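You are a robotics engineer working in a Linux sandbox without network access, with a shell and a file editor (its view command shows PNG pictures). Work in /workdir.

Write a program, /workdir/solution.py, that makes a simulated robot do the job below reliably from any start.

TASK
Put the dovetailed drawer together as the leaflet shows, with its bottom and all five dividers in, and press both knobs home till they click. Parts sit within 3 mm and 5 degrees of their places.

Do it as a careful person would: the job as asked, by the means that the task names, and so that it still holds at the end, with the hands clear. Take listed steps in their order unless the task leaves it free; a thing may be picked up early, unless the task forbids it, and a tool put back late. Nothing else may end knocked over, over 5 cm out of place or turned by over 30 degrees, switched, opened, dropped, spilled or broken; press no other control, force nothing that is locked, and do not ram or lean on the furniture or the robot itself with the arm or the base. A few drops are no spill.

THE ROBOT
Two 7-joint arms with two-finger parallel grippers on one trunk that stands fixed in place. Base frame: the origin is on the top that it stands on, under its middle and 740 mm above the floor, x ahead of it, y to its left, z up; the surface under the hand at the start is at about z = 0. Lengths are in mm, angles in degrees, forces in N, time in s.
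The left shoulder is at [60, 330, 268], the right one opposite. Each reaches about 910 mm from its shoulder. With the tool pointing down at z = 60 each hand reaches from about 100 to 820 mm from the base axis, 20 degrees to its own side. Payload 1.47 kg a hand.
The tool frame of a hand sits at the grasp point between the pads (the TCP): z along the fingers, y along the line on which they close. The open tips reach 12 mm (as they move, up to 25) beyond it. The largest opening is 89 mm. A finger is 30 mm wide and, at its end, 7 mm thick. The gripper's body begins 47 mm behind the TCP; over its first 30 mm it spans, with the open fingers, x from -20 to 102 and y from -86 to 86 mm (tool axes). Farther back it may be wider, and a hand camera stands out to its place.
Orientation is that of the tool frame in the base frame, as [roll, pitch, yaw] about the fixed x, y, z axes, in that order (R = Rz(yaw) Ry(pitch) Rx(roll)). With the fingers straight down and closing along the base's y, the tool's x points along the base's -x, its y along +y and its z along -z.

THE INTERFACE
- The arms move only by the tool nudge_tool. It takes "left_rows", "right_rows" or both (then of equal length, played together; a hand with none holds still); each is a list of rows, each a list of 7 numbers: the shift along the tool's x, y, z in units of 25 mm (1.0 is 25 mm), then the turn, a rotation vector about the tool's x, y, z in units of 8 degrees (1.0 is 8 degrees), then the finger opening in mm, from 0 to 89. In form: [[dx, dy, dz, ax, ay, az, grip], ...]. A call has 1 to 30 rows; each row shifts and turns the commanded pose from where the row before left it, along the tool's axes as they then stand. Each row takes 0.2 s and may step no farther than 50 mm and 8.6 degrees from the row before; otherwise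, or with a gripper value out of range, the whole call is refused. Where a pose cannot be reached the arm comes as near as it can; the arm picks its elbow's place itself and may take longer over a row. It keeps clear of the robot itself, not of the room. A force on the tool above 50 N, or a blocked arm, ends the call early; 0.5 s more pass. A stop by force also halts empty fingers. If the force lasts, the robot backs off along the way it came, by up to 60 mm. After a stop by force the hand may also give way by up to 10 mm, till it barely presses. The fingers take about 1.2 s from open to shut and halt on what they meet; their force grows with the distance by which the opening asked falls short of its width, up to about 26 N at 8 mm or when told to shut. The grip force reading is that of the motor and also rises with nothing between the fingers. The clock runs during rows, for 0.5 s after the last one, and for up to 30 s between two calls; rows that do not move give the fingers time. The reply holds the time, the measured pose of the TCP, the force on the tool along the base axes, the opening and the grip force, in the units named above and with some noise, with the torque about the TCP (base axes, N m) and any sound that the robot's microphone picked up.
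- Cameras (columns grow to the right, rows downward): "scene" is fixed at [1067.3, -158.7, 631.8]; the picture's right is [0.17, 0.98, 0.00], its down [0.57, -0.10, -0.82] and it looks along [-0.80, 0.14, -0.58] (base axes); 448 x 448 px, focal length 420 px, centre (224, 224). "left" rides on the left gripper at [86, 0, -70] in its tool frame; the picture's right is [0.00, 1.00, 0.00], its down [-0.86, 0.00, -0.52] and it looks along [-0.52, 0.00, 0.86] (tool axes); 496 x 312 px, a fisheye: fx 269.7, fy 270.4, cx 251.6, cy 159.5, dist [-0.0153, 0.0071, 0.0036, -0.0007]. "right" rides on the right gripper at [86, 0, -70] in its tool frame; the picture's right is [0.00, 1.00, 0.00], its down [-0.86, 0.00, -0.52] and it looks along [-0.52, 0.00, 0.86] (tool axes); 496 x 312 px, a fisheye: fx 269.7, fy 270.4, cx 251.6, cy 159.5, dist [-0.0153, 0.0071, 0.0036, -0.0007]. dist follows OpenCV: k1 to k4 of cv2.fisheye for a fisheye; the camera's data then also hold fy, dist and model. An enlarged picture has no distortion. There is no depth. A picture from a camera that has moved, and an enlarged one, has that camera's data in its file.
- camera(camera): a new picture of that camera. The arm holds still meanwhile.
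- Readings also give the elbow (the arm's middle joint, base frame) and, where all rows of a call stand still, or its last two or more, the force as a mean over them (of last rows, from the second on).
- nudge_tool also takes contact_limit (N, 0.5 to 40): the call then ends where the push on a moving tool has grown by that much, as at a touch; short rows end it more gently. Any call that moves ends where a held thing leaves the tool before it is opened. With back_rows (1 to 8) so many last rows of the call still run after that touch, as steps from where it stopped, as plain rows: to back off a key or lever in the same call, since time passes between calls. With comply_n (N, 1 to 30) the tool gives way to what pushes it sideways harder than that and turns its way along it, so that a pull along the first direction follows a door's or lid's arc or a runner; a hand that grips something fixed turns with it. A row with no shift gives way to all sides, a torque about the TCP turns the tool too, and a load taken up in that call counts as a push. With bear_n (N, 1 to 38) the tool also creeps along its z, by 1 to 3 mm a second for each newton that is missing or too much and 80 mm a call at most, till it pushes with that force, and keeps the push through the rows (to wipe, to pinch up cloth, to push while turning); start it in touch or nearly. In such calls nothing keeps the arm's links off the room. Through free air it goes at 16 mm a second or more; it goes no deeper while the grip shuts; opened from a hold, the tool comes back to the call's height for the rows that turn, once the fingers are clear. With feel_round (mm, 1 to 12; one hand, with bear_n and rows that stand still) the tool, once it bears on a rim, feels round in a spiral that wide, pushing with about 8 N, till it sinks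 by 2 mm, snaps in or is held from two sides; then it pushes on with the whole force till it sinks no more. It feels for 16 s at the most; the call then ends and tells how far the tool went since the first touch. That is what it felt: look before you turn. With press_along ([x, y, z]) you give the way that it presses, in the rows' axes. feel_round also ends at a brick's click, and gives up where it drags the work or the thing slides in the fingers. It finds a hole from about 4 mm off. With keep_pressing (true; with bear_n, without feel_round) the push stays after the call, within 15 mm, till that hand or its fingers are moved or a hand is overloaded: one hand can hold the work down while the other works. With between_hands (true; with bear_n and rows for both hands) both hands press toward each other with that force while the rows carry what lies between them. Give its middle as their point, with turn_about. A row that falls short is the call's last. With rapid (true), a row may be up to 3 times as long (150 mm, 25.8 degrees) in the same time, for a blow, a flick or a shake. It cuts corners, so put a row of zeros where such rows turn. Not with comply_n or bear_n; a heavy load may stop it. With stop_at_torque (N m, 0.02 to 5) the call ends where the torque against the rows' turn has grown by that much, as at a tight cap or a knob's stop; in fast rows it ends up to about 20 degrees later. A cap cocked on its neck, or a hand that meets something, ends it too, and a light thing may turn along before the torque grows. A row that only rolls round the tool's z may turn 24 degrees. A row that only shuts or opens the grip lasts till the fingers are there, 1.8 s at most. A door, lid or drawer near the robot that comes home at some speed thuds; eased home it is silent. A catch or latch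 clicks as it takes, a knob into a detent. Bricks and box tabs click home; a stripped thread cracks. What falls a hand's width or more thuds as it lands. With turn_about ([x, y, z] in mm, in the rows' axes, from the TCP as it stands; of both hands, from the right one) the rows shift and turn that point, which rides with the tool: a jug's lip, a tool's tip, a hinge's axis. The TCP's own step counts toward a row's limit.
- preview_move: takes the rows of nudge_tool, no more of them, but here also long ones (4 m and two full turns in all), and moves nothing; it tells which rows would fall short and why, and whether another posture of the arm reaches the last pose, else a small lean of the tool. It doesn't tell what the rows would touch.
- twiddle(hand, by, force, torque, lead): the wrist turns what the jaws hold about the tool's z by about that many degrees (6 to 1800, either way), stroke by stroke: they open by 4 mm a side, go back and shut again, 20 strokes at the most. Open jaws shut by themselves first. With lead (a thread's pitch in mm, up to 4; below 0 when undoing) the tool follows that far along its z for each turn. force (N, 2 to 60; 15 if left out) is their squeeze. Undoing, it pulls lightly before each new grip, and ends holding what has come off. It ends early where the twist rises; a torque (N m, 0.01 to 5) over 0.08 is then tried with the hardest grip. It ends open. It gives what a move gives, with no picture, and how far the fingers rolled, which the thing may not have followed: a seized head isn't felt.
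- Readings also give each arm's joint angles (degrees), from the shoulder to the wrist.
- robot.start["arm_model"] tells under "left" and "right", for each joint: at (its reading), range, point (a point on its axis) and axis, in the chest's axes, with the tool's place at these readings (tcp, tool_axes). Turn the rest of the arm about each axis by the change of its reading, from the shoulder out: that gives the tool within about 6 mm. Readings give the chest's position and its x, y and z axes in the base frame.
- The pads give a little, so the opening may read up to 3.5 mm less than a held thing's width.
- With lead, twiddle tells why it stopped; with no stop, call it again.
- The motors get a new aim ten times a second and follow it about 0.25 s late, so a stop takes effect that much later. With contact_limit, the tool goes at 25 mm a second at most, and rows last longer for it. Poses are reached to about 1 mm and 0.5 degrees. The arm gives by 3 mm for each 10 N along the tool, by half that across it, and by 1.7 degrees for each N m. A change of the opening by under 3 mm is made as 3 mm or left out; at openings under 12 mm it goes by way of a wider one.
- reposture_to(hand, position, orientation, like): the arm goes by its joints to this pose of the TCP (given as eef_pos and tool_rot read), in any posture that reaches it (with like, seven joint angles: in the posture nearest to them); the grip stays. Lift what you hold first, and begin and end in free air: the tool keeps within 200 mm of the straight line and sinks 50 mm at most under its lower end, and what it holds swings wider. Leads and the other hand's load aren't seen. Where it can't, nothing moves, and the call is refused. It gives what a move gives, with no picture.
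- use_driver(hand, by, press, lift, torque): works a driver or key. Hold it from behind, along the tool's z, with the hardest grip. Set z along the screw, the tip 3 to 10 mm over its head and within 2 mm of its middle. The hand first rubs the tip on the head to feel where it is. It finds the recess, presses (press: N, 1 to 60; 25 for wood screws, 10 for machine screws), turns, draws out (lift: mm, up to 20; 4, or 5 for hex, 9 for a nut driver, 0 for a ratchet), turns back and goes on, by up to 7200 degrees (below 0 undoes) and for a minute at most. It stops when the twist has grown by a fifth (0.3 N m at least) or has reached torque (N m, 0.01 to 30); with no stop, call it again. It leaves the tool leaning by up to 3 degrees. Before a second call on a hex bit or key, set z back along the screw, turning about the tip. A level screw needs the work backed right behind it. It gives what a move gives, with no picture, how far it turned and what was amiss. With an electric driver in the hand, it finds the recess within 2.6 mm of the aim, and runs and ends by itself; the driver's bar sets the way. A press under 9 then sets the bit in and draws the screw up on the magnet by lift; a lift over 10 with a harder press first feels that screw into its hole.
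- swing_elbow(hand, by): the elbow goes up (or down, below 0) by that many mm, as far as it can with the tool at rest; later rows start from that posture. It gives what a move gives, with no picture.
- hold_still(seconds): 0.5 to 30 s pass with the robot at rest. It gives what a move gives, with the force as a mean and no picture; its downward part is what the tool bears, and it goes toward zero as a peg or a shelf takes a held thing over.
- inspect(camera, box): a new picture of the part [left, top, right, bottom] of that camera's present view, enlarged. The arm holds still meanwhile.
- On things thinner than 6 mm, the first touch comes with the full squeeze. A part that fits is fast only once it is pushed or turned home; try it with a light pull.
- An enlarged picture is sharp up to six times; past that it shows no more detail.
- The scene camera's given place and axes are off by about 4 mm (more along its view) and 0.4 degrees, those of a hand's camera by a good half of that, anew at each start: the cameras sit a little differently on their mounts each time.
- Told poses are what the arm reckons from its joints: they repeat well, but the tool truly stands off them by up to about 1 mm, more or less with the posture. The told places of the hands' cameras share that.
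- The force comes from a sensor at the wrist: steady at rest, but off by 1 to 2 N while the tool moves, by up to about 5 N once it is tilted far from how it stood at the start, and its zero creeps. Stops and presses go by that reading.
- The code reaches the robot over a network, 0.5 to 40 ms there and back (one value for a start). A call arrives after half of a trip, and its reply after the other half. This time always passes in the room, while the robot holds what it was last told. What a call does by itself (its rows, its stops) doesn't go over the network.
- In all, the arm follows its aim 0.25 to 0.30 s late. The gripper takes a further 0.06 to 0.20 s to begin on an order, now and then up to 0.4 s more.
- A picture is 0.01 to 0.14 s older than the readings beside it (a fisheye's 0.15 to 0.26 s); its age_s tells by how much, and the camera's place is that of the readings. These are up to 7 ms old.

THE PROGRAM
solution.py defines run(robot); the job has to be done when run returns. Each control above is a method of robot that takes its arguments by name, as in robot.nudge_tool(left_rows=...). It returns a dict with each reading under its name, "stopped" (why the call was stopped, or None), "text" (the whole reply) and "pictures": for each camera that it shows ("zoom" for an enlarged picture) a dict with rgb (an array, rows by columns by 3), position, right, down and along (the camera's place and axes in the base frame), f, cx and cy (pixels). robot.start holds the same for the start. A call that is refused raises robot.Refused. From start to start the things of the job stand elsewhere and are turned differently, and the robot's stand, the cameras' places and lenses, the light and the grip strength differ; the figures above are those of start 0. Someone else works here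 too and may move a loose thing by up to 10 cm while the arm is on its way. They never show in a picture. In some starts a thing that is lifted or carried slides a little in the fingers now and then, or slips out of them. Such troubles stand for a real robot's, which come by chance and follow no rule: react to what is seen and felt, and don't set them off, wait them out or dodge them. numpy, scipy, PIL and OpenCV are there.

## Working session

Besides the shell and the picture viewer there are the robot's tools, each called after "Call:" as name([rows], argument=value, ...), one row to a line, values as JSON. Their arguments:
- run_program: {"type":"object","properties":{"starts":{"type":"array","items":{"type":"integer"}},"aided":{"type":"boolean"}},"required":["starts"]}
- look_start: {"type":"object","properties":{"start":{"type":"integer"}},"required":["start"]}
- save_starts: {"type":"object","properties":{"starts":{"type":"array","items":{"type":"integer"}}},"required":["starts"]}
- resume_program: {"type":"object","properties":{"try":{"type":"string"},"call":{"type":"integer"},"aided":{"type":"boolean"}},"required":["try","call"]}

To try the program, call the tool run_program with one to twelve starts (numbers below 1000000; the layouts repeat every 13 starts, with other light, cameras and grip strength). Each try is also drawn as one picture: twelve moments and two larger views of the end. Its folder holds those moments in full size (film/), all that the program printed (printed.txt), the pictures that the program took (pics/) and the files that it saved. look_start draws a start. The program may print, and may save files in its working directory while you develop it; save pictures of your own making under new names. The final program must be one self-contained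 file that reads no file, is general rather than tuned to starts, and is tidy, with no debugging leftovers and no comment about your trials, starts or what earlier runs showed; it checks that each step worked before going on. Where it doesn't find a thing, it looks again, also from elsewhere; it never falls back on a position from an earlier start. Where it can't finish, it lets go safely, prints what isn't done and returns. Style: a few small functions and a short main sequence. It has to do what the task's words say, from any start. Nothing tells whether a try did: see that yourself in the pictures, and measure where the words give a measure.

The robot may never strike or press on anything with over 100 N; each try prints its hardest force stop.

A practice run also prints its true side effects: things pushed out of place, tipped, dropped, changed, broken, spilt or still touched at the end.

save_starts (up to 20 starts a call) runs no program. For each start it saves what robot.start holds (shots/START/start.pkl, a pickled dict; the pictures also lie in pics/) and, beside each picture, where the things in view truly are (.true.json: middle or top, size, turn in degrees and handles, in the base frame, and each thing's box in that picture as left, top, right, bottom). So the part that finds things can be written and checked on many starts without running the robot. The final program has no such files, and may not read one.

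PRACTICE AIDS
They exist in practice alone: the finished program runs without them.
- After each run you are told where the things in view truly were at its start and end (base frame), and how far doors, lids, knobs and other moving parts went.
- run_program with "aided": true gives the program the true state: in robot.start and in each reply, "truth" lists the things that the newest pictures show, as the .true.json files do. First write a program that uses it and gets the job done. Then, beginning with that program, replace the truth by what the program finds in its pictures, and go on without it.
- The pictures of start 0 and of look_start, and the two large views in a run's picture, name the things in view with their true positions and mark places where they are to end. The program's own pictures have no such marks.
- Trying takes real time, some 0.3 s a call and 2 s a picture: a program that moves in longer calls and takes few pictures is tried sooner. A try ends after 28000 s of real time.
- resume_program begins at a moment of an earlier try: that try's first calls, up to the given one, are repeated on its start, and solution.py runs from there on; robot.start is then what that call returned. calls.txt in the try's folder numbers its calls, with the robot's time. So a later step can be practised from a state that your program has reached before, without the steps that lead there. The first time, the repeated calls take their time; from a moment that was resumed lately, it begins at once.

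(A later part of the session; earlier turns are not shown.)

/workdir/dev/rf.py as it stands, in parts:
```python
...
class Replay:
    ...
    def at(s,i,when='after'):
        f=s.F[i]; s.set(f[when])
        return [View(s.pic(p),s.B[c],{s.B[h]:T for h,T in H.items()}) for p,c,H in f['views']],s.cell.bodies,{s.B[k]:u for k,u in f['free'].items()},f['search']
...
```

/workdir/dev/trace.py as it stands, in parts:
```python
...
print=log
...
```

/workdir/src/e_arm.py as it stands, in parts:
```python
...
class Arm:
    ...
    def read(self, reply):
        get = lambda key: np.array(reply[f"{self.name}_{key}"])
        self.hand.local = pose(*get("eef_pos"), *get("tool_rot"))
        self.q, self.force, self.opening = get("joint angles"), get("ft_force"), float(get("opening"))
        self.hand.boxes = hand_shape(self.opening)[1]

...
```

```bash
cd /workdir && cat build.py dev/trace.py dev/lg.sh dev/rf.py dev/stock.py dev/smoke.py dev/ed.py; ls runs | tail -20; ls runs/024_start27 | head -30
```

```text
"""build.py [harness | run:call]: concatenates src/*.py (and dev harnesses) into solution.py"""
import glob,sys
s=''.join(open(f).read() for f in sorted(glob.glob('/workdir/src/[a-z]_*.py')))
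for h in sys.argv[1:]: s+='\n'+(f'RESUME={h.split(":")[0]!r},{h.split(":")[1]}' if ':' in h else open(f'/workdir/dev/{h}.py').read())
open('/workdir/solution.py','w').write(s.rstrip()+'\n')
# ---- development tracing
import pickle, time, traceback, builtins
np.set_printoptions(precision=1, suppress=True, linewidth=200)
def six(T): return np.r_[T[:3,3],angles_of(T)]
class Spy:
    def __init__(s,robot,n=0): s.r=robot; s.n=n; s.start=robot.start; s.Refused=robot.Refused; s.seen=[]; s.last=s.start; s.t=0
    def __getattr__(s,tool):
        def f(**a):
            s.n+=1
            try: r=getattr(s.r,tool)(**a)
            except s.Refused as e: s.n-=1; log('REFUSED',tool,e,np.array(a.get('like',0)),np.array(s.last[a.get('hand','left')+'_joint angles'])); raise
            s.t=r.get('time',s.t); s.last=r if 'time' in r else s.last
            for k,p in (r.get('pictures') or {}).items(): p['file']=f'{s.n:03d}_{k}'
            if r.get('truth') and tool=='camera': s.seen=r['truth']
            if tool in('nudge_tool','reposture_to'):
                h=a.get('hand') or ('left' if 'left_rows' in a else 'right')
                extra={k:v for k,v in r.items() if 'sound' in k or 'heard' in k}
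                rows=a.get(h+'_rows',[])
                log(f"   {tool[:5]} {h[0]} n{len(rows)} lim{a.get('contact_limit')} pos {np.array(r[h+'_eef_pos'])} rot {np.array(r[h+'_tool_rot'])} F {np.array(r[h+'_ft_force'])} M {r[h+'_ft_torque']} o {r[h+'_opening']}",r['stopped'] or '',extra or '',[l for l in r['text'].split('\n') if not l.startswith(('time','left_','right_','chest','left joints','right joints'))] or '')
            return r
        return f
LOG=open('log.txt','w'); FITS=[]; DEV={}
def log(*a): builtins.print(DEV['spy'].n,f"{DEV['spy'].t:.0f}s",*a,file=LOG,flush=True)
def say(*a): log(*a); builtins.print(*a)
print=log
def everything(): return DEV['kit'].parts+[DEV['kit'].drawer]+[x for a in DEV['cell'].arms for x in(a.hand,a.camera,a.witness)]
def snapshot():
    B=everything(); return [(b.local,None if b.parent is None else B.index(b.parent),b.pivot,b.boxes) for b in B]
TRUE={'front':'oak drawer front','left side':'left drawer side','right side':'right drawer side','back':'drawer back','bottom':'plywood drawer bottom','knob':'walnut knob'}
def versus(b):
    ts=[t for t in getattr(DEV['spy'],'seen',[]) if t['name']==TRUE.get(b.name,b.name)]
    if not ts: return ''
    W=b.world(); c=apply(W,(11,0,0) if b.name=='knob' else b.middle); t=min(ts,key=lambda t:norm(c-t['centre']))
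    return f"err {W[:3,:3].T@(c-t['centre'])} yaw {(yaw_of(W)-t['yaw']+45)%90-45:.1f} tilt {t['tilt']}"
_fit=fit
def fit(views,bodies,free,search=0,shown=None):
    if not DEV.get('on'): return _fit(views,bodies,free,search,shown)
    B=everything(); before=snapshot(); old={b:b.local for b in free}; r=_fit(views,bodies,free,search,shown)
    FITS.append(dict(views=[({k:v for k,v in w.picture.items() if k!='rgb'},B.index(w.camera),{B.index(h):T for h,T in w.hands.items()}) for w in views],before=before,after=snapshot(),free={B.index(b):u for b,u in free.items()},search=search,n=DEV['spy'].n))
    log(f'FIT#{len(FITS)-1}',len(views),'views;',*[f'{b.name}: moved {six(b.pivot@inv(old[b])@b.local@inv(b.pivot))};' for b in free])
    for b,v in r.items(): log(f'       {b.name} {v:.2f}',versus(b))
    return r
def traced(name):
    f=globals()[name]
    def g(*a,**k):
        tag=[x.name for x in a if isinstance(x,(Body,Arm))]
        if name in STEPS:
            DEV['on']=True; c=DEV['cell']
            pickle.dump(dict(n=DEV['spy'].n,bodies=snapshot(),arms=[(x.aim,x.grip,x.mount,x.home,x.camera.table_tones) for x in c.arms],ground=None),open(f"state_{DEV['spy'].n}.pkl",'wb'))
            if not DEV.get('g'): DEV['g']=1; pickle.dump({k:v.astype(np.float32) if v.dtype==float else v for k,v in c.ground.__dict__.items()},open('ground.pkl','wb'))
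        log('>>',name,*tag); r=f(*a,**k); log('<<',name,*tag,r if isinstance(r,(bool,np.bool_)) else ''); return r
    globals()[name]=g
STEPS=[n for n in('stand_front','drop_in','slide_in_bottom','press_knob') if n in globals()]
for _n in STEPS+[n for n in('take_stock','choose_site','pick','put_down','hand_over','meeting','relay','find_again','square_up') if n in globals()]: traced(_n)
_Cell,_Kit,_run=Cell,Kit,run
def Cell(r): DEV['cell']=_Cell(r); return DEV['cell']
def Kit(): DEV['kit']=_Kit(); return DEV['kit']
def resumed(robot):
    cell,kit=Cell(robot),Kit(); cell.parts=kit.parts; D=f'/workdir/runs/{RESUME[0]}'
    S=pickle.load(open(f'{D}/state_{RESUME[1]}.pkl','rb')); B=everything()
    for b,(T,p,pv,bx) in zip(B,S['bodies']): b.local,b.parent,b.pivot=T,None if p is None else B[p],pv
    for a,s in zip(cell.arms,S['arms']): a.aim,a.grip,a.mount,a.home,a.camera.table_tones=s
    cell.ground.__dict__.update({k:v.astype(float) if v.dtype==np.float32 else v for k,v in pickle.load(open(D+'/ground.pkl','rb')).items()})
    cell.call('hold_still',seconds=0.5); assemble(cell,kit)
def run(robot):
    DEV['spy']=Spy(robot)
    if 'RESUME' in globals(): DEV['spy'].start=DEV['spy'].last=pickle.load(open(f'/workdir/runs/{RESUME[0]}/start.pkl','rb')); DEV['spy'].n=RESUME[1]
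    pickle.dump(DEV['spy'].start,open('start.pkl','wb'))
    try: (resumed if 'RESUME' in globals() else _run)(DEV['spy'])
    except Exception as e: say('ENDED',DEV['spy'].n,repr(e)); log(traceback.format_exc())
    c=DEV['cell']; pickle.dump(FITS,open('fits.pkl','wb'))
    pickle.dump([({k:v for k,v in w.picture.items() if k!='rgb'},w.camera.parent.name,{b.name:T for b,T in w.hands.items()},np.packbits(w.own)) for w in c.views],open('views.pkl','wb'))
    builtins.print('calls',DEV['spy'].n,'t',DEV['spy'].t)
#!/bin/bash
# lg.sh run from to [pattern] : log lines between two call numbers, shortened
awk -v a=$2 -v b=$3 '$1+0>=a && $1+0<=b' /workdir/runs/$1/log.txt | grep -E "${4:-.}" | sed -E 's/the force on the tool changed by as much as was asked.*/TOUCH/; s/ limNone//; s/ +/ /g; s/\[ /[/g; s/ views;/v/; s/moved //g; s/stopped in row/@/' | cut -c1-${W:-210}
"""replay of logged fits: Replay(run).at(i) -> views,bodies,free,search"""
import os; os.environ['OPENBLAS_NUM_THREADS']='1'
exec(open('/workdir/dev/load.py').read()); exec(open('/workdir/dev/fake.py').read())
class Replay:
    def __init__(s,d):
        s.d=glob.glob(f'/workdir/runs/{d}')[0]; s.cell=Cell(Fake(pickle.load(open(s.d+'/start.pkl','rb')))); s.kit=Kit(); s.cell.parts=s.kit.parts
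        s.B=s.kit.parts+[s.kit.drawer]+[x for a in s.cell.arms for x in(a.hand,a.camera,a.witness)]; s.F=pickle.load(open(s.d+'/fits.pkl','rb'))
        calls=[l.split() for l in open(s.d+'/calls.txt')]; shots=[int(c[0]) for c in calls if c[3] in('camera','inspect')]
        fs=sorted((f for f in glob.glob(s.d+'/pics/*.png') if '/000_' not in f),key=lambda f:int(os.path.basename(f).split('_')[0]))
        if 'runs/018' in s.d:
            ref=[int(l.split()[0]) for l in open(s.d+'/log.txt') if 'REFUSED' in l]
            for r in ref: shots=[n+(n>=r) for n in shots]
        shots=shots[-len(fs):]; s.files={f"{n:03d}_{os.path.basename(f)[:-4].split('_')[1]}":f for n,f in zip(shots,fs)}
    def set(s,snap):
        for b,(T,p,pv,bx) in zip(s.B,snap): b.local,b.parent,b.pivot,b.boxes=T,None if p is None else s.B[p],pv,bx
    def pic(s,p): return dict(p,rgb=np.array(Image.open(s.files[p['file']]).convert('RGB')))
    def at(s,i,when='after'):
        f=s.F[i]; s.set(f[when])
        return [View(s.pic(p),s.B[c],{s.B[h]:T for h,T in H.items()}) for p,c,H in f['views']],s.cell.bodies,{s.B[k]:u for k,u in f['free'].items()},f['search']
if __name__=='__main__':
    os.path.exists('pics/m.png') and os.remove('pics/m.png')
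    R=Replay(sys.argv[1]); ims=[]
    for i in map(int,sys.argv[2:]):
        V,B,free,_=R.at(i); sh=[b for b in B if len(b.points) and any(b.rides(f) for f in free)]
        ims+=[overlay(v,B,sh,1) for v in V]
    tile(ims,min(3,len(ims)))
"""stock.py run...: replays the search of a run's survey offline and compares with the truth"""
__name__='x'; exec(open('/workdir/dev/rf.py').read())
import json,time
def survey_of(run):
    R=Replay(run); c=R.cell; A={a.name:a for a in c.arms}; V=pickle.load(open(R.d+'/views.pkl','rb'))
    c.views=[View(R.pic(p) if 'rgb' not in p else p,A[h].camera,{A[n].hand:T for n,T in H.items()}) for p,h,H,*_ in V]
    for v in c.views: v.prepare([c.stand]+[a.hand for a in c.arms],[(p[:3],p[3]) for a in c.arms for p in a.tubes[:4]])
    for v,w in zip(c.views,V):
        if len(w)>3: v.own=np.unpackbits(w[3]).reshape(v.own.shape)>0
    c.survey=lambda:None; c.parts=[]; return R
"""smoke.py start: runs the built solution against a kinematic stand-in, with the stock taken from the cache"""
import os,sys; os.environ['OPENBLAS_NUM_THREADS']='1'
S=int(sys.argv[1]); os.makedirs(f'/tmp/smoke{S}',exist_ok=True); os.chdir(f'/tmp/smoke{S}')
import pickle
exec(compile(open('/workdir/solution.py').read(),'/workdir/solution.py','exec'))
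exec(open('/workdir/dev/fake.py').read())
D=f'/workdir/runs/014_start{S}'; st=pickle.load(open(D+'/start.pkl','rb'))
class F(Fake):
    def nudge_tool(s,left_rows=None,right_rows=None,**k):
        c=DEV['cell']; s.r['stopped']=None; s.r['text']=''; s.r['heard']=''
        for arm,rows in zip(c.arms,(left_rows,right_rows)):
            if not rows: continue
            if k.get('contact_limit')==3 and len(rows)>10:
                rows=rows[:-9]; s.r['stopped']='touch'
            if k.get('contact_limit',0)>25: s.r['heard']='click'
            Fake.nudge_tool(s,**{arm.name+'_rows':rows})
            T=pose(*s.r[arm.name+'_eef_pos'],*s.r[arm.name+'_tool_rot']); tip=apply(T,(0,0,22 ))
            for p in c.parts:
                if p.name!='rack' and any(((apply(inv(p.world()),tip)>lo-3)&(apply(inv(p.world()),tip)<hi+3)).all() for lo,hi in p.boxes): s.r[arm.name+'_opening']=max(rows[-1][6],span(p,inv(p.world())@T))
            if arm.held: s.r[arm.name+'_opening']=max(rows[-1][6],span(arm.held,inv(arm.held.local)) if arm.held.size else 18)
        return s.r
    def hold_still(s,seconds): s.r['stopped']=None; return s.r
    def reposture_to(s,**k): s.r['stopped']=None; return Fake.reposture_to(s,**k)
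    def camera(s,camera):
        a=[a for a in DEV['cell'].arms if a.name==camera][0]; T=a.hand.local@a.mount
        p=dict(s.start['pictures'][camera],position=T[:3,3],right=T[:3,0],down=T[:3,1],along=T[:3,2]); return dict(pictures={camera:p,'zoom':p})
    def inspect(s,camera,box): return s.camera(camera)
def take_stock(c,kit):
    A={a.name:a for a in c.arms}; c.parts=kit.parts
    c.views=[View(p,A[h].camera,{A[n].hand:T for n,T in H.items()}) for p,h,H in pickle.load(open(D+'/views.pkl','rb'))]
    for v in c.views: v.prepare([c.stand]+[a.hand for a in c.arms],[(p[:3],p[3]) for a in c.arms for p in a.tubes[:4]])
    for p,T in zip(kit.parts+[a.camera for a in c.arms],pickle.load(open(f'/tmp/stock_014_{S}.pkl','rb'))):
        if p is not kit.bottom: p.local=T
    c.ground=Ground(c.room,c.views,kit.parts)
    for a in c.arms: c.robot.r.set(a.name,a.home); a.read(c.robot.r.r); a.aim=a.hand.local
def _fit(views,bodies,free,search=0,shown=None): return {b:1 for b in (shown or [b for b in bodies if any(b.rides(f) for f in free) and len(b.points)])}
_bw=best_way
def best_way(cell,kit,site,part,bodies,picks):
    w=_bw(cell,kit,site,part,bodies,picks)
    if DEV.get('on'): builtins.print(f'{part.name[:9]}:{w.cost:.0f}{w.picker.name[0] if w.arm else ""}{w.arm.name[0] if w.arm else ""}',end=' ')
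    return w
_w=_Cell.watch
def watch(s,arm,*a): _w(s,arm,*a); builtins.print('' if arm.other.watching else 'NOWATCH',end='')
_Cell.watch=watch
import time; t0=time.time()
run(F(st)); builtins.print(S,'site',six(DEV['kit'].drawer.world()),f'{time.time()-t0:.0f}s'); os.system('grep -A30 Traceback log.txt | tail -12')
"""editing helpers that warn instead of stopping"""
def sub(f,a,b):
    s=open(f).read()
    if a not in s: print('MISSING',f,a[:70]); return
    open(f,'w').write(s.replace(a,b,1))
def cut(f,a,b,new):
    s=open(f).read()
    if a not in s or (b and b not in s[s.index(a):]): print('MISSING',f,a[:70]); return
    i=s.index(a); j=s.index(b,i) if b else len(s); open(f,'w').write(s[:i]+new+s[j:])
014_start36
014_start38
015_start26
015_start9
016_start26
016_start9
017_start26
018_start26
018_start34
018_start9
019_start34
020_start34
021_start34
022_start27
023_start27
023_start28
023_start29
024_start27
024_start28
024_start29
calls.txt
film
film.png
fits.pkl
ground.pkl
log.txt
pics
printed.txt
solution.py
start.pkl
state_175.pkl
state_212.pkl
state_284.pkl
state_349.pkl
state_479.pkl
state_550.pkl
state_617.pkl
state_690.pkl
state_765.pkl
state_863.pkl
views.pkl
```

```bash
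cd /workdir && W=230 dev/lg.sh 024_start27 345 480 | grep -v "repos" | head -150
```

```text
348 465s FIT#15 6v drawer: [0.2 -0.7 0.1 -0. -0. -0.3]; witness: [-0.3 -0.2 0.5 -0. -0. 0. ]; left side: [0. -0. -0. 0. 0. 0.2]; right side: [-0.2 -0.1 0.1 -0. 0.1 0.4];
348 465s front 0.97 err [-0.4 0.5 0.1] yaw -0.1 tilt 90
348 465s left side 0.97 err [0.1 0.7 -0.2] yaw 0.3 tilt 0
348 465s right side 0.93 err [0.1 1.1 0.1] yaw 0.3 tilt 0
349 467s nudge r n2 pos [227.5 -89.1 199.2] rot [-179.9 -0.4 105.5] F [-0.2 0.4 0. ] M [-0.05, -0.03, 0.0] o 26.4 
349 467s << drop_in right side 
349 467s >> slide_in_bottom bottom
349 467s >> pick left bottom
350 473s nudge l n1 pos [334.6 -59.6 190.7] rot [180. 36.7 15.4] F [0.1 -0.1 -0.4] M [0.03, 0.06, -0.01] o 22.8 
360 485s FIT#16 3v bottom: [-0.6 -2.2 -0.1 2.7 0. 0.1];
360 485s bottom 0.61 err [-0.9 1.8 0.6] yaw -0.0 tilt 93
361 486s nudge l n1 pos [380. 216.4 193.1] rot [177.4 0.1 119.1] F [0. 0. 0.] M [0.0, -0.02, 0.0] o 22.8 
365 487s FIT#17 3v bottom: [0.8 -0.5 -0.2 -0.1 -0. -0. ];
365 487s bottom 0.72 err [-0.1 2.1 0.8] yaw -0.0 tilt 93
366 488s nudge l n1 pos [380.1 216.1 187.8] rot [177.4 0.2 119.1] F [0. 0.2 0.1] M [-0.01, 0.0, 0.0] o 22.8 
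367 491s nudge l n11 lim5 pos [380.7 216.3 157.8] rot [177.4 0.2 119.1] F [0. 0. 0.1] M [0.02, 0.0, 0.01] o 22.8 
368 491s nudge l n1 pos [380.8 216.3 158.2] rot [177.3 0.2 119.1] F [0. -0.2 0.3] M [0.04, 0.0, 0.0] o 22.8 
369 492s nudge l n1 pos [381.8 217. 157.2] rot [177.3 0.2 119.1] F [0.1 0. 0.2] M [0.02, 0.01, 0.01] o 22.8 
370 493s nudge l n1 pos [381.8 216.9 157.2] rot [177.3 0.2 119.1] F [0. -0.1 0.3] M [0.03, 0.0, 0.0] o 22.8 
371 494s nudge l n1 pos [380.9 216.3 158.1] rot [177.3 0.2 119.1] F [0. 0.2 0. ] M [-0.01, 0.0, 0.0] o 22.8 
372 494s nudge l n1 pos [381.5 215.4 157.8] rot [177.3 0.2 119.1] F [0.1 0.1 0.2] M [0.0, 0.01, 0.0] o 22.8 
373 495s nudge l n1 pos [381.6 216.9 156.9] rot [177.4 0.2 119.1] F [0.1 -0.2 0.1] M [0.04, 0.01, 0.0] o 22.8 
374 497s nudge l n1 pos [381.8 217. 156.8] rot [177.1 0.2 119.1] F [0.9 0.3 0. ] M [0.09, -0.09, -0.02] o 4.8 
375 498s nudge l n5 pos [380.7 216.6 183. ] rot [177.3 0.2 119.1] F [0.1 0. -0.7] M [0.04, 0.03, 0.0] o 4.8 
376 499s nudge l n1 pos [379.8 215.6 196.9] rot [177.4 0.1 119.1] F [-0.1 0. -0.8] M [0.03, -0.01, 0.0] o 4.8 
376 499s << pick left bottom 
376 499s >> hand_over left
376 499s >> meeting left
376 499s << meeting left 
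380 505s nudge r n1 pos [349.6 -329.8 399.9] rot [-179.9 0. -179.9] F [-0.5 0.5 -0.3] M [-0.06, -0.06, 0.0] o 23.2 
383 510s nudge r n1 pos [399.4 -144.1 299. ] rot [-24.7 89.7 65.3] F [-1.2 0.5 -0.8] M [0.13, 0.01, -0.16] o 23.2 
387 511s FIT#18 3v bottom: [0.9 -0.8 0.7 -0.5 0.5 0.1];
387 511s bottom 0.90 err [2.9 0.7 -0.5] yaw -7.4 tilt 90
388 512s nudge r n2 pos [400.2 -109.9 297. ] rot [-15.7 89. 74.9] F [-0.9 0.6 -0.6] M [0.12, 0.01, -0.12] o 23.2 
392 513s FIT#19 3v bottom: [0.1 0.1 0.9 0. 0.5 0. ];
392 513s bottom 0.91 err [2.2 0.8 0.5] yaw -3.5 tilt 90
393 514s nudge r n1 pos [399.6 -105.6 294.9] rot [-1. 88.6 89.5] F [-0.9 0.5 -0.5] M [0.09, 0.02, -0.13] o 23.2 
394 517s nudge r n11 lim5 pos [399.5 -75.4 295.7] rot [-0.9 88.6 89.6] F [-0.6 0.4 -0.6] M [0.11, 0.01, -0.08] o 23.2 
395 518s nudge r n1 pos [399.7 -75.7 295.5] rot [0.2 88.6 90.6] F [-0.4 0.8 -0.3] M [0.07, 0.01, -0.05] o 23.2 
396 518s nudge r n1 pos [399.7 -75.9 296.4] rot [0.3 88.7 90.7] F [-0.8 0.4 -0.7] M [0.11, 0.01, -0.1] o 23.2 
397 519s nudge r n1 pos [399.7 -75.9 296.4] rot [0. 88.6 90.4] F [-0.8 0.5 -0.6] M [0.1, 0.0, -0.1] o 23.2 
398 520s nudge r n1 pos [399.4 -76. 295.4] rot [-0.3 88.6 90.1] F [-0.7 0.6 -0.3] M [0.05, 0.01, -0.11] o 23.2 
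399 520s nudge r n1 pos [400.3 -75. 296.5] rot [0.3 88.7 90.7] F [-0.6 0.3 -0.6] M [0.1, 0.01, -0.08] o 23.2 
400 521s nudge r n1 pos [399.4 -75.9 295.3] rot [-0.3 88.6 90.1] F [-0.6 0.6 -0.8] M [0.14, 0.01, -0.08] o 23.2 
401 523s nudge r n1 pos [399.5 -75.9 295.2] rot [-3. 88.6 87.3] F [0. 0.5 -0.7] M [0.13, -0.02, -0.11] o 4.8 
402 524s nudge l n1 pos [399.6 74.1 300. ] rot [172.4 89.8 82.3] F [0.4 0.1 -0.4] M [-0.03, 0.01, -0.06] o 16.8 
403 525s nudge l n3 pos [399.7 144. 300.3] rot [176.8 89.8 86.8] F [0.2 0. -0.2] M [0.0, 0.01, -0.03] o 16.8 
403 525s << hand_over left 
408 533s nudge l n1 pos [349.9 330. 400.2] rot [179.9 0.1 -180. ] F [0.2 0. -0.1] M [0.02, 0.03, 0.0] o 36.0 
413 540s FIT#20 1v drawer: [0.5 1.1 -0.9 -0. 0. 0. ]; left side: [0. -0. 0. -0. 0. -0.2]; right side: [0. -0. 0. 0. -0. 0.2];
413 540s front 1.00 err [0. 1.6 -0.9] yaw -0.1 tilt 90
413 540s left side 0.94 err [1.2 -0.1 -1.2] yaw 0.0 tilt 0
413 540s right side 0.83 err [1.2 0.9 -0.9] yaw 0.5 tilt 0
414 542s nudge l n4 pos [302.9 10.8 85.3] rot [179.9 0. -164.9] F [-0.1 0. 0.1] M [0.0, -0.03, 0.0] o 36.0 
415 544s nudge l n10 lim5 pos [302.5 10.5 55.6] rot [179.9 0. -164.9] F [0.1 -0.2 0. ] M [0.03, 0.01, 0.01] o 36.0 
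416 545s nudge l n1 pos [302.5 10.4 55.8] rot [180. 0. -164.9] F [0.2 0.1 0.1] M [0.0, 0.03, 0.0] o 36.0 
417 546s nudge l n1 pos [302.4 10.4 55.8] rot [179.9 0. -164.9] F [-0.3 0.1 0.6] M [0.11, -0.22, 0.04] o 18.0 
418 551s nudge l n21 pos [295.4 45.9 55.4] rot [-142.6 1.4 -165.1] F [0.6 -10.7 31.1] M [2.32, 0.52, -0.03] o 18.0 
425 553s FIT#21 5v drawer: [1.2 -0.7 0.8 0.3 -0.6 -0.4]; witness: [0.1 -0. -1.8 -0.2 0.1 0.2]; left side: [-0. -0. -1.1 -0.1 0.2 0.2]; right side: [-0. -0. -0.6 -0.3 -0.7 0.1]; bottom: [0.3 0.2 0.3 -0.4 -0.2 0.1];
425 553s front 0.80 err [1.2 -0.9 -0.3] yaw -0.8 tilt 127
425 553s left side 0.85 err [0.6 -1.7 0.8] yaw -1.0 tilt 36
425 553s right side 0.88 err [-2.9 -1. 1. ] yaw -0.6 tilt 36
425 553s bottom 0.69 err [2.6 0.5 0.8] yaw -2.0 tilt 140
432 556s FIT#22 5v drawer: [-2. 0.3 -0.4 -0.3 0.3 -0.2]; witness: [-1.3 1.4 1.3 -0.1 0.2 0.1]; left side: [0. -0. -0.8 -0. -0.3 0.2]; right side: [0. 0. 0.3 0. 0.6 -0.8]; bottom: [1.6 -0. 0.8 -0. 0.2 -0. ];
432 556s front 0.80 err [-0.7 -0.5 -0.6] yaw -0.8 tilt 127
432 556s left side 0.87 err [1.3 0.1 0.2] yaw -1.1 tilt 36
432 556s right side 0.79 err [-2.6 -0.5 -0.7] yaw -1.8 tilt 36
432 556s bottom 0.83 err [0.8 0.5 -0.1] yaw -2.1 tilt 140
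433 558s nudge r n3 pos [383.3 -227.8 197.6] rot [-124.9 -0.5 14.1] F [-1.2 0.1 -0.6] M [0.01, -0.1, -0.14] o 4.8 ['stops so far: 1, the hardest at 50 N']
441 560s FIT#23 6v drawer: [0.3 1.2 -0.4 -0.8 -0. 0.5]; witness: [0.9 0. 0.2 0.2 -0.3 0. ]; left side: [0. -0. -0.5 -0.1 -1. -0.5]; right side: [0. -0. -0.4 0.4 -1.3 0.1]; bottom: [2. -0. -0.7 0.3 -1.8 0.1];
441 560s front 0.90 err [-0.3 1.1 -0.8] yaw -0.5 tilt 127
441 560s left side 0.94 err [1.7 -0.2 -0.3] yaw -1.1 tilt 36
441 560s right side 0.89 err [-0.7 -0.1 -0.6] yaw -1.1 tilt 36
441 560s bottom 0.89 err [1.2 -0.2 0.8] yaw -0.5 tilt 145
442 561s nudge r n1 pos [380.3 -217.3 192.2] rot [-125.4 -1.2 12.9] F [-0.7 0.5 -0.7] M [0.0, -0.05, -0.06] o 4.8 ['stops so far: 1, the hardest at 50 N']
443 562s nudge r n1 pos [379.3 -216.5 192. ] rot [-125.4 -1.2 12.9] F [-0.8 0.2 -0.3] M [-0.01, -0.07, -0.08] o 4.8 ['stops so far: 1, the hardest at 50 N']
444 563s nudge r n1 pos [380.9 -216.6 191.3] rot [-125.4 -1.2 12.9] F [-0.7 0.4 -0.4] M [-0.01, -0.06, -0.07] o 4.8 ['stops so far: 1, the hardest at 50 N']
445 564s nudge r n1 pos [380.9 -216.7 192.3] rot [-125.4 -1.2 12.9] F [-0.9 0.2 -0.2] M [-0.02, -0.09, -0.11] o 4.8 ['stops so far: 1, the hardest at 50 N']
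453 566s FIT#24 6v drawer: [0.2 0.3 -0. -0.2 -0.1 -0. ]; witness: [-0.1 -0.5 0.2 -0. -0.1 -0.1]; left side: [0. -0. -0.4 0. -0.3 0.1]; right side: [0. -0. -0.7 0.1 -0.7 0. ]; bottom: [0. 0. -0.5 0. -0. -0. ];
453 566s front 0.92 err [-0.1 1.5 -0.8] yaw -0.6 tilt 127
453 566s left side 0.94 err [1.3 -0.1 -0.2] yaw -1.1 tilt 36
453 566s right side 0.87 err [-0.7 -0.4 -0.5] yaw -1.1 tilt 36
453 566s bottom 0.92 err [0.7 -0.1 1.2] yaw -0.7 tilt 144
454 567s nudge r n1 pos [379.1 -216.4 192.5] rot [-126.1 -0.9 12.4] F [-1.2 0.4 -0.2] M [-0.05, -0.11, -0.15] o 4.8 ['stops so far: 1, the hardest at 50 N']
455 568s nudge r n1 pos [379.2 -216.2 193.1] rot [-126.1 -0.9 12.4] F [-1.1 0.6 -0.4] M [-0.04, -0.09, -0.13] o 4.8 ['stops so far: 1, the hardest at 50 N']
456 568s nudge r n1 pos [379.2 -216.2 193. ] rot [-126.1 -0.9 12.4] F [-1.1 0.7 -0.4] M [-0.05, -0.1, -0.12] o 4.8 ['stops so far: 1, the hardest at 50 N']
457 569s nudge r n1 pos [380. -215.5 193.8] rot [-126.1 -0.9 12.4] F [-1.1 0.5 -0.6] M [-0.01, -0.09, -0.12] o 4.8 ['stops so far: 1, the hardest at 50 N']
458 570s nudge r n1 pos [380. -215.6 193.8] rot [-126.1 -0.9 12.4] F [-0.9 0.6 -0.5] M [-0.03, -0.07, -0.09] o 4.8 ['stops so far: 1, the hardest at 50 N']
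459 571s nudge r n1 pos [379.1 -216.2 193.3] rot [-126.1 -0.9 12.4] F [-1. 0.6 -0.5] M [-0.02, -0.09, -0.11] o 4.8 ['stops so far: 1, the hardest at 50 N']
460 577s nudge r n30 lim5 pos [373.2 -188.2 172.2] rot [-126.3 -1. 12.7] F [-0.7 -0.7 -0.6] M [-0.04, -0.14, 0.04] o 5.2 ['stops so far: 1, the hardest at 50 N']
461 584s nudge r n30 lim5 pos [367.1 -159.4 150.7] rot [-126.2 -1. 12.6] F [-0.6 0. -0.7] M [0.02, -0.09, 0.05] o 5.2 ['stops so far: 1, the hardest at 50 N']
462 590s nudge r n30 lim5 pos [361.3 -131.1 129.9] rot [-126.2 -1. 12.7] F [-1.9 -0.1 -0.7] M [0.01, -0.13, 0.03] o 5.2 ['stops so far: 1, the hardest at 50 N']
463 597s nudge r n30 lim5 pos [354.7 -102.6 109.1] rot [-126.2 -0.7 12.9] F [-2.9 -1.5 -0.6] M [-0.06, 0.04, 0.2] o 5.2 ['stops so far: 1, the hardest at 50 N']
464 599s nudge r n10 lim5 pos [354. -97.5 104.5] rot [-126.3 -0.8 12.8] F [-1.6 -0.1 -1.3] M [-0.01, -0.03, 0.07] o 5.2 @ 9 (right hand): TOUCH
464 599s LEFT bottom 0.2 [-1.6 -0.1 -1.3]
465 600s nudge r n1 pos [354.8 -97.6 105.2] rot [-125.9 -1.1 12.4] F [-0.4 0.1 -1.6] M [0.0, -0.08, -0.07] o 17.2 ['stops so far: 1, the hardest at 50 N']
466 604s nudge r n30 pos [341. -80.4 89. ] rot [-99. -68. -22.7] F [3.3 -3.2 20.7] M [0.89, 2.32, 0.36] o 31.6 @ 16 (right hand): the force on the tool passed its limit at 50 N (the readings are from after the stop); the commanded
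473 606s FIT#25 5v drawer: [-0.4 0.1 0.3 -0.1 0.5 -0.1]; witness: [2.2 -2.4 -1.9 0.4 0.2 0. ]; left side: [-0. 0. -0.2 0.1 0.4 -0.6]; right side: [0. 0. -0.6 0. 0.9 0.8]; bottom: [-0. -0.3 2.7 -0. 0.5 0. ];
473 606s front 0.57 err [-1.7 3.6 -5.2] yaw -1.0 tilt 114
473 606s left side 0.16 err [-0.6 1.9 -29.9] yaw -3.7 tilt 22
473 606s right side 0.21 err [5.5 0.6 19.8] yaw -2.9 tilt 22
473 606s bottom 0.15 err [0.8 3.6 8.2] yaw -6.7 tilt 153
474 609s nudge r n15 pos [352.8 -138.1 142.6] rot [-123.4 -44.3 4.2] F [-0.4 0.1 -0.4] M [0.12, -0.05, -0.05] o 16.8 @ 6 (right hand): the held thing left the tool; the commanded pose is now the measured one ['stops so far: 2, the
475 614s nudge l n21 pos [305.1 16.2 64.4] rot [175.7 1.4 -165.1] F [0. 2.1 2.9] M [-0.7, 0.27, -0.12] o 18.4 ['stops so far: 2, the hardest at 50 N']
476 615s nudge l n1 pos [305.3 15.8 63.2] rot [174.4 2. -164.7] F [0.1 -0.2 0. ] M [0.03, 0.02, 0.01] o 30.8 ['stops so far: 2, the hardest at 50 N']
477 617s nudge l n5 pos [303.5 2.5 192.5] rot [174.5 2.1 -164.7] F [0.2 -0.1 -0.3] M [0.04, 0.02, 0.01] o 30.8 ['stops so far: 2, the hardest at 50 N']
479 618s FIT#26 1v drawer: [1.7 1.8 0.2 0. -0. 1.1]; left side: [0. 0. 0. 0. -0. 0.2]; right side: [0. -0. 0. 0. -0. 0.6];
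479 618s front 0.80 err [-0.8 0.8 -4.8] yaw -0.5 tilt 89
479 618s left side 0.26 err [45.2 -99.7 0.2] yaw -0.3 tilt 0
479 618s right side 0.81 err [-1. 1.3 0.2] yaw 0.2 tilt 2
479 618s bottom 0.77 err [14.7 -7.2 -12.3] yaw -5.5 tilt 180
479 618s << slide_in_bottom bottom 
479 618s >> drop_in back
479 618s >> pick right back
480 619s nudge r n1 pos [352.4 -138. 142.4] rot [-123.4 -44.3 4.3] F [-1. -0.2 -1. ] M [0.16, -0.09, -0.11] o 29.6 ['stops so far: 2, the hardest at 50 N']
```

View /workdir/runs/024_start27/film.png

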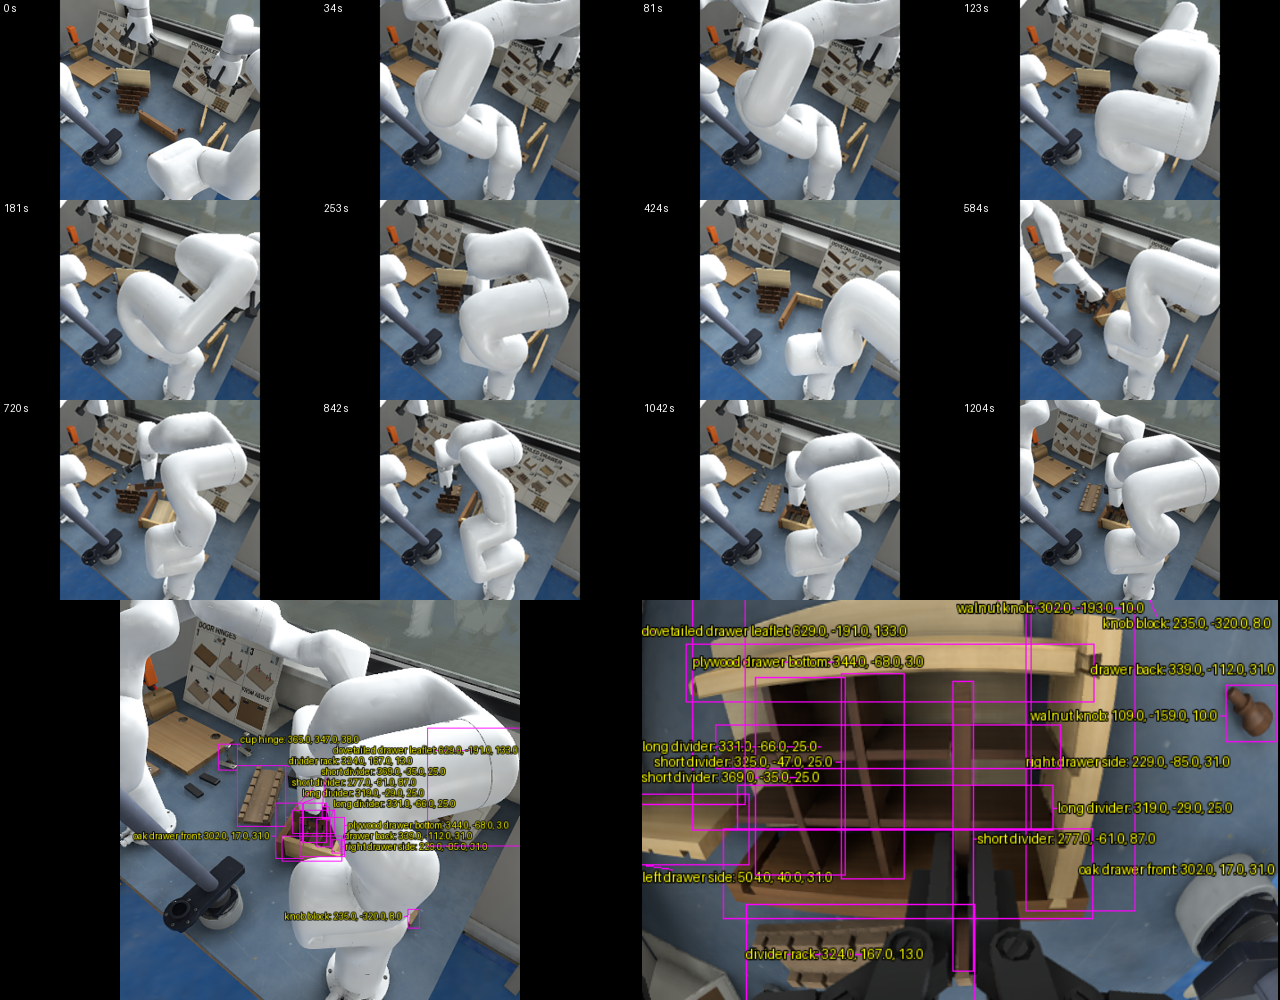

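```bash
cd /workdir && W=200 dev/lg.sh 024_start28 400 560 "FIT|LEFT|FEEL|>>|TOUCH|n21|n30|err|ENDED" | head -90; sed -n 415,436p runs/024_start27/calls.txt | cut -c1-200
```

```text
403 515s FIT#21 5v drawer: [-0.1 0.2 -0.5 -0.2 0.1 -0.7]; witness: [0.5 -1. 0.6 -0. -0.4 0.4]; left side: [0. -0. -0. 0. -0.5 0.4]; right side: [0. 0. 0.1 -0. -0.5 0.2]; bottom: [-2.1 0.2 0.9 -0.1 0.7
403 515s front 0.99 err [-0.5 0.5 -1.1] yaw -0.7 tilt 129
403 515s left side 0.89 err [2.2 -0.1 0.2] yaw -0.5 tilt 38
403 515s right side 0.86 err [-0.5 -0.2 -0.6] yaw -0.7 tilt 38
403 515s bottom 0.89 err [-0.6 0.5 -2. ] yaw -0.4 tilt 140
410 518s FIT#22 5v drawer: [0. -0.2 0.1 -0.2 -0.1 -0.1]; witness: [0.3 -0.3 -0.2 -0.1 -0.2 0.1]; left side: [-0. -0. 0. -0. -0.2 0.1]; right side: [0. -0. -0.1 -0. -0.1 0. ]; bottom: [-0.2 0. 0.3 -0. 
410 518s front 0.99 err [-0.5 0.3 -0.9] yaw -0.8 tilt 129
410 518s left side 0.90 err [2.2 -0. 0.2] yaw -0.5 tilt 38
410 518s right side 0.86 err [-1. -0.3 -0.7] yaw -0.9 tilt 38
410 518s bottom 0.88 err [-0.5 0.5 -2.3] yaw -0.5 tilt 140
419 522s FIT#23 6v drawer: [0.1 0.3 0.2 -0.1 -0.4 -0.1]; witness: [0.7 -1.1 -0.3 -0.6 -0.1 -0.1]; left side: [0. 0. 0.2 0.2 -0. 0.1]; right side: [0. 0. 0.5 -0.3 -0.1 0.1]; bottom: [-0.5 -0.2 0.1 0.2 
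419 522s front 0.98 err [-0.7 0.7 -0.7] yaw -1.1 tilt 129
419 522s left side 0.79 err [2.7 0. -0.1] yaw -0.5 tilt 38
419 522s right side 0.89 err [-0.8 -0.1 0.6] yaw -0.9 tilt 38
419 522s bottom 0.96 err [-0.1 0. -2.3] yaw -0.7 tilt 142
429 526s FIT#24 6v drawer: [0.3 -0.1 0.2 -0.1 -0. 0. ]; witness: [-0.1 0.1 0. -0.1 -0. -0. ]; left side: [0. -0. 0.1 0. -0. -0. ]; right side: [0. 0. 0.2 -0.2 -0. -0.1]; bottom: [1.5 -0.2 0.1 -0. 0.3 
429 526s front 0.97 err [-0.5 0.7 -0.5] yaw -1.1 tilt 129
429 526s left side 0.80 err [2.6 -0.2 -0. ] yaw -0.5 tilt 38
429 526s right side 0.89 err [-0.8 -0.3 1. ] yaw -1.0 tilt 38
429 526s bottom 0.59 err [-0.2 -0.8 4.3] yaw -0.0 tilt 142
443 534s FIT#25 6v drawer: [0.2 0.1 -0.2 -0. 0. 0. ]; witness: [0.1 0. 0.3 -0. 0. 0. ]; left side: [0. 0. -0.1 -0.1 0. -0. ]; right side: [-0. -0. 0. -0.1 -0. -0. ]; bottom: [-0. 0. 0.6 0. 0. -0. ];
443 534s front 0.97 err [-0.3 0.8 -0.7] yaw -1.1 tilt 129
443 534s left side 0.81 err [2.7 -0.3 -0.4] yaw -0.5 tilt 38
443 534s right side 0.88 err [-0.6 -0.5 0.7] yaw -1.0 tilt 38
443 534s bottom 0.62 err [-0.1 -0.2 3.5] yaw -0.6 tilt 142
449 544s nudge r n30 lim5 pos [278.9 -171.2 177.3] rot [-127.9 0.8 0.8] F [0.2 0.1 -1.7] M [0.11, 0.0, 0.0] o 4.8 
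450 551s nudge r n30 lim5 pos [278. -143. 155.9] rot [-127.4 0.7 0.7] F [0. -0.3 -2.2] M [0.09, -0.02, -0.11] o 5.2 
451 557s nudge r n30 lim5 pos [277.2 -114.7 134.2] rot [-127.5 0.7 0.6] F [0.3 -0.2 -2.6] M [0.02, -0.03, -0.13] o 5.2 
452 564s nudge r n30 lim5 pos [277.5 -85.7 112.1] rot [-127.5 0.6 0.5] F [1.9 -2. -1.4] M [-0.04, -0.1, -0.12] o 5.2 
453 565s LEFT bottom 3.3 [0.9 -0.5 -2. ]
454 568s FEEL 3.3 2.7 [1.8 -3.2 -0.7]
455 573s FEEL 3.3 2.7 [1.4 -3.4 0.1]
456 580s nudge r n30 pos [276.8 -84. 111. ] rot [-127.4 0.6 0.6] F [1.6 -3.3 0.1] M [0.09, -0.05, -0.13] o 4.8 
457 580s FEEL 3.3 2.4 [0.7 -2.7 0.2]
458 587s nudge r n30 pos [275.2 -176.2 181.2] rot [-127.6 0.8 0.1] F [-0.1 1.1 -2.7] M [0.07, -0.16, -0.01] o 5.2 
467 591s FIT#26 6v drawer: [0.3 0.4 -0.1 -0.5 -0.1 0.4]; witness: [0.4 0.4 -1.6 -0.1 0.2 -0.5]; left side: [0. -0. -0.6 -0.2 -0.5 -0.6]; right side: [0. 0. -1.1 -0.1 -0. 0.2]; bottom: [0.3 0.1 2.9 -0.
467 591s front 0.92 err [0.2 1.4 -0.6] yaw -0.3 tilt 129
467 591s left side 0.92 err [3. 0.3 0.1] yaw -0.4 tilt 38
467 591s right side 0.53 err [-0.2 1. 4.7] yaw 0.1 tilt 41
467 591s bottom 0.96 err [0.4 -0.8 0.4] yaw -0.1 tilt 142
481 598s FIT#27 6v drawer: [-0.1 0.6 -0.1 0.4 -0.1 0.4]; witness: [-0.2 -0.3 -0. -0.2 0. -0.2]; left side: [0. -0. -0.5 0. 0.2 -0.4]; right side: [0. -0. -0.1 0.1 -0. -0.2]; bottom: [0.1 0.1 -0.6 -0.1
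481 598s front 0.94 err [0. 1.9 -0.8] yaw 0.1 tilt 129
481 598s left side 0.91 err [2.7 0.7 -0.4] yaw -0.2 tilt 38
481 598s right side 0.59 err [0.9 0.5 8. ] yaw 0.5 tilt 39
481 598s bottom 0.95 err [1.1 -0.1 1.3] yaw 0.5 tilt 142
491 602s FIT#28 6v drawer: [-0. -0.1 0.5 0.1 -0. 0.1]; witness: [-0.4 -0.1 0.1 -0. 0. -0. ]; left side: [0. -0. -0.6 0. -0.1 -0. ]; right side: [0. -0. 0.1 -0.1 -0. -0.2]; bottom: [-0. 0.1 -0.1 -0.1 -
491 602s front 0.96 err [-0. 1.8 -0.3] yaw 0.1 tilt 129
491 602s left side 0.92 err [2.4 0.8 -0.3] yaw -0.1 tilt 38
491 602s right side 0.62 err [0.9 0.4 8.8] yaw 0.3 tilt 39
491 602s bottom 0.95 err [1.3 0.1 1.5] yaw 1.2 tilt 142
495 607s nudge r n30 lim5 pos [276.7 -197.9 199. ] rot [-127.6 1.1 -0.2] F [-0.1 -0.1 -1.6] M [0.1, -0.05, -0.03] o 4.8 @ 6 (right hand): TOUCH
495 607s LEFT bottom 143.3 [-0.1 -0.1 -1.6]
496 610s FEEL 143.3 143.5 [-0.1 -2.6 0.4]
497 614s FEEL 143.3 143.4 [-0.2 -2.5 -0.3]
498 621s nudge r n30 pos [277.4 -196.8 199.2] rot [-127.7 1. -0.3] F [0. -3.5 0.7] M [0.07, 0.0, 0.03] o 4.8 
499 622s FEEL 143.3 143.1 [-0.1 -2.4 0. ]
508 625s FIT#29 6v drawer: [-0.3 -0.2 -0.2 -0. 0. -0.1]; witness: [-0.3 -0.7 1.3 0.2 0.2 0.2]; left side: [-0. 0. 0. 0.1 0.4 0.1]; right side: [0. 0. -0.9 -0.2 0.3 0. ]; bottom: [0.2 0.2 0.1 -0.2 -0.7
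508 625s front 0.98 err [-0.1 1.6 -1. ] yaw -0.4 tilt 129
508 625s left side 0.94 err [2.4 0.3 0.2] yaw -0.7 tilt 38
508 625s right side 0.62 err [1.3 0.8 6.9] yaw -0.3 tilt 38
508 625s bottom 0.93 err [1.4 0.7 1. ] yaw 1.0 tilt 143
518 629s FIT#30 6v drawer: [0.1 0.4 -0.1 0.2 -0. 0.1]; witness: [-0.2 0.1 0.5 0.1 0.2 -0. ]; left side: [0. -0. 0.1 0.1 0.2 0. ]; right side: [0. 0. -0.7 -0.1 -0.2 0.1]; bottom: [0.1 0. -0.8 -0.2 -0.1
518 629s front 0.93 err [0. 1.9 -1.1] yaw -0.2 tilt 129
518 629s left side 0.91 err [2.4 0.4 0.2] yaw -0.4 tilt 38
518 629s right side 0.63 err [1.8 1.1 6.6] yaw 0.0 tilt 38
518 629s bottom 0.91 err [1.4 1. 2.4] yaw 0.6 tilt 143
525 636s nudge r n30 lim5 pos [274.3 -199.4 196.4] rot [-126.5 0.2 -1.1] F [0.1 -0.3 -1.6] M [0.12, -0.03, -0.01] o 4.8 @ 6 (right hand): TOUCH
525 636s LEFT bottom 143.7 [0.1 -0.3 -1.6]
526 638s FEEL 143.7 143.6 [-0.3 -2.5 0.3]
527 643s FEEL 143.7 143.6 [-0.3 -3. 0.6]
528 650s nudge r n30 pos [274.5 -198.5 196.2] rot [-126.6 0.3 -1.6] F [-0.3 -2.9 0.8] M [0.03, 0.02, 0.03] o 4.8 
529 650s FEEL 143.7 143.6 [-0.5 -3. 0.9]
538 653s FIT#31 6v drawer: [0.3 0.1 0.2 -0.1 -0.2 0.1]; witness: [-0.1 0.3 0. 0.1 0.1 -0.1]; left side: [0. 0. 0. 0.2 0.3 0.2]; right side: [-0. 0. -0.6 -0.1 -0.3 0.2]; bottom: [0.4 -0.3 0.4 0.3 -0. 0
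538 653s front 0.94 err [0.1 1.7 -0.6] yaw 0.4 tilt 129
538 653s left side 0.84 err [2.6 0.1 1. ] yaw 0.5 tilt 38
538 653s right side 0.67 err [1.9 0.9 6.3] yaw 1.0 tilt 38
538 653s bottom 0.70 err [-0.9 0.5 1.2] yaw 0.5 tilt 144
548 658s FIT#32 6v drawer: [-0.4 -0.1 0. -0.1 0.1 -0.1]; witness: [0.2 -0.4 0.3 -0. -0.1 0.1]; left side: [0. -0. 0.1 -0. 0.1 -0.3]; right side: [0. 0. -0.3 -0.1 -0. -0.2]; bottom: [1.3 -0. 0.6 0.1 -0
548 658s front 0.93 err [-0.3 1.7 -0.5] yaw 0.5 tilt 129
548 658s left side 0.89 err [2.7 0.1 1.2] yaw 0.2 tilt 38
548 658s right side 0.63 err [1.8 1.1 5.8] yaw 0.6 tilt 38
548 658s bottom 0.95 err [-1.1 0.4 1.1] yaw 0.9 tilt 143
553 663s nudge r n30 lim5 pos [271.4 -199.8 195.3] rot [-126.7 -0.6 -1.9] F [-0.5 -0.5 -1. ] M [0.07, 0.0, 0.01] o 4.8 @ 7 (right hand): TOUCH
553 663s LEFT bottom 142.8 [-0.5 -0.5 -1. ]
554 666s FEEL 142.8 142.5 [-0.5 -2.6 0. ]
555 671s FEEL 142.8 142.5 [-0.4 -2.6 0.3]
556 677s nudge r n30 pos [271.3 -198.7 194.9] rot [-126.8 -0.7 -1.9] F [-0.8 -2.9 0.9] M [0.03, -0.04, -0.02] o 4.8 
557 678s FEEL 142.8 142.5 [-0.5 -1.8 0. ]
558 679s ENDED 558 Trouble('the bottom does not go in')
415 544.4 s nudge_tool
416 545.1 s nudge_tool
417 546.5 s nudge_tool
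418 551.3 s nudge_tool
419 551.9 s hold_still
420 552.0 s camera
421 552.0 s inspect
422 552.0 s inspect
423 553.0 s hold_still
424 553.0 s camera
425 553.0 s inspect
426 554.7 s hold_still
427 554.7 s camera
428 554.7 s inspect
429 554.8 s inspect
430 555.8 s hold_still
431 555.8 s camera
432 555.8 s inspect
433 557.5 s nudge_tool
434 558.5 s hold_still
435 558.6 s camera
436 558.6 s inspect
```

```bash
cd /workdir && cat dev/load.py dev/fake.py dev/dbg.py; cat > /tmp/hs.py <<'E'
__name__='x'; exec(open('/workdir/dev/rf.py').read())
R=Replay('024_start27'); ims=[]
for i,k in ((19,0),(18,0),(21,0),(21,3),(24,0),(14,3)):
    V,B,free,_=R.at(i); v=V[min(k,len(V)-1)]
    im=cv2.resize(v.picture['rgb'],None,fx=1.6,fy=1.6,interpolation=cv2.INTER_CUBIC)
    ims.append(im); print(i,k,v.picture['file'],im.shape)
ims=[i for i in ims if i.shape==ims[0].shape]
while len(ims)%2: ims.append(ims[0]*0)
Image.fromarray(np.vstack([np.hstack(ims[j:j+2]) for j in range(0,len(ims),2)])).save('pics/m.png')
E
python3 /tmp/hs.py
```

```text
import glob
for _f in sorted(glob.glob('/workdir/src/[a-z]_*.py'))+['/workdir/dev/dbg.py']:
    exec(compile(open(_f).read(),_f,'exec'))
"""kinematic stand-in for the robot, to test planning offline"""
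class Fake:
    class Refused(Exception): pass
    def __init__(s,start):
        s.start=start; s.r=dict(start); s.r['stopped']=None; s.r['text']=''; s.n=0
        s.ch={h:Chain(start['arm_model'][h],np.array(start['chest position'])) for h in('left','right')}
    def set(s,h,q):
        T=s.ch[h].links(np.array([q]))[0,7]; s.r[h+'_joint angles']=q; s.r[h+'_eef_pos']=T[:3,3]; s.r[h+'_tool_rot']=six(T)[3:]
    def hold_still(s,seconds): return s.r
    def reposture_to(s,hand,position,orientation,like): s.set(hand,like); s.n+=1; return s.r
    def nudge_tool(s,left_rows=None,right_rows=None,**k):
        for h,rows in(('left',left_rows),('right',right_rows)):
            if not rows: continue
            q=np.array([s.r[h+'_joint angles']]); T=s.ch[h].links(q)[0,7]
            for r in rows:
                S=pose(*(np.array(r[:3])*25)); S[:3,:3]=Rotation.from_rotvec(np.array(r[3:6])*8,degrees=True).as_matrix(); T=T@S
                q,ok=s.ch[h].solve(T,q,6)
            s.set(h,q[0]); s.r[h+'_opening']=rows[-1][6]
        return s.r
    def camera(s,camera): return s.start
"""development helpers (not part of the final program)"""
import pickle, sys, glob
from PIL import Image
np.set_printoptions(precision=2, suppress=True, linewidth=170)
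def overlay(view, bodies, shown=None, k=2):
    im=cv2.resize(view.picture['rgb'],None,fx=k,fy=k,interpolation=cv2.INTER_CUBIC).copy()
    for b in shown or bodies:
        if not b.size: continue
        t=Trace(view,b,bodies,1)
        for p,a in zip(t.pixels,t.along):
            q=(p+0.5)*k-0.5
            cv2.line(im,tuple(np.rint((q-a*1.2)*16).astype(int)),tuple(np.rint((q+a*1.2)*16).astype(int)),(0,255,0),1,cv2.LINE_AA,4)
    return im
def tile(ims,nc,name='pics/m.png'):
    h=max(i.shape[0] for i in ims); w=max(i.shape[1] for i in ims)
    W=np.zeros((h*((len(ims)+nc-1)//nc),w*nc,3),np.uint8)
    for k,i in enumerate(ims): W[h*(k//nc):h*(k//nc)+i.shape[0],w*(k%nc):w*(k%nc)+i.shape[1]]=i
    Image.fromarray(W).save(name)
def six(T): return np.r_[T[:3,3],angles_of(T)]
def true_pose(t):
    c=t['centre']; n=t['name']; yaw=t['yaw']+(90 if 'side' in n else 0)
    return pose(c[0],c[1],t['foot_top_z'][0],rz=yaw)
19 0 390_right (499, 794, 3)
18 0 385_right (499, 794, 3)
21 0 420_right (499, 794, 3)
21 3 424_left (499, 794, 3)
24 0 447_right (499, 794, 3)
14 3 330_left (499, 794, 3)
```

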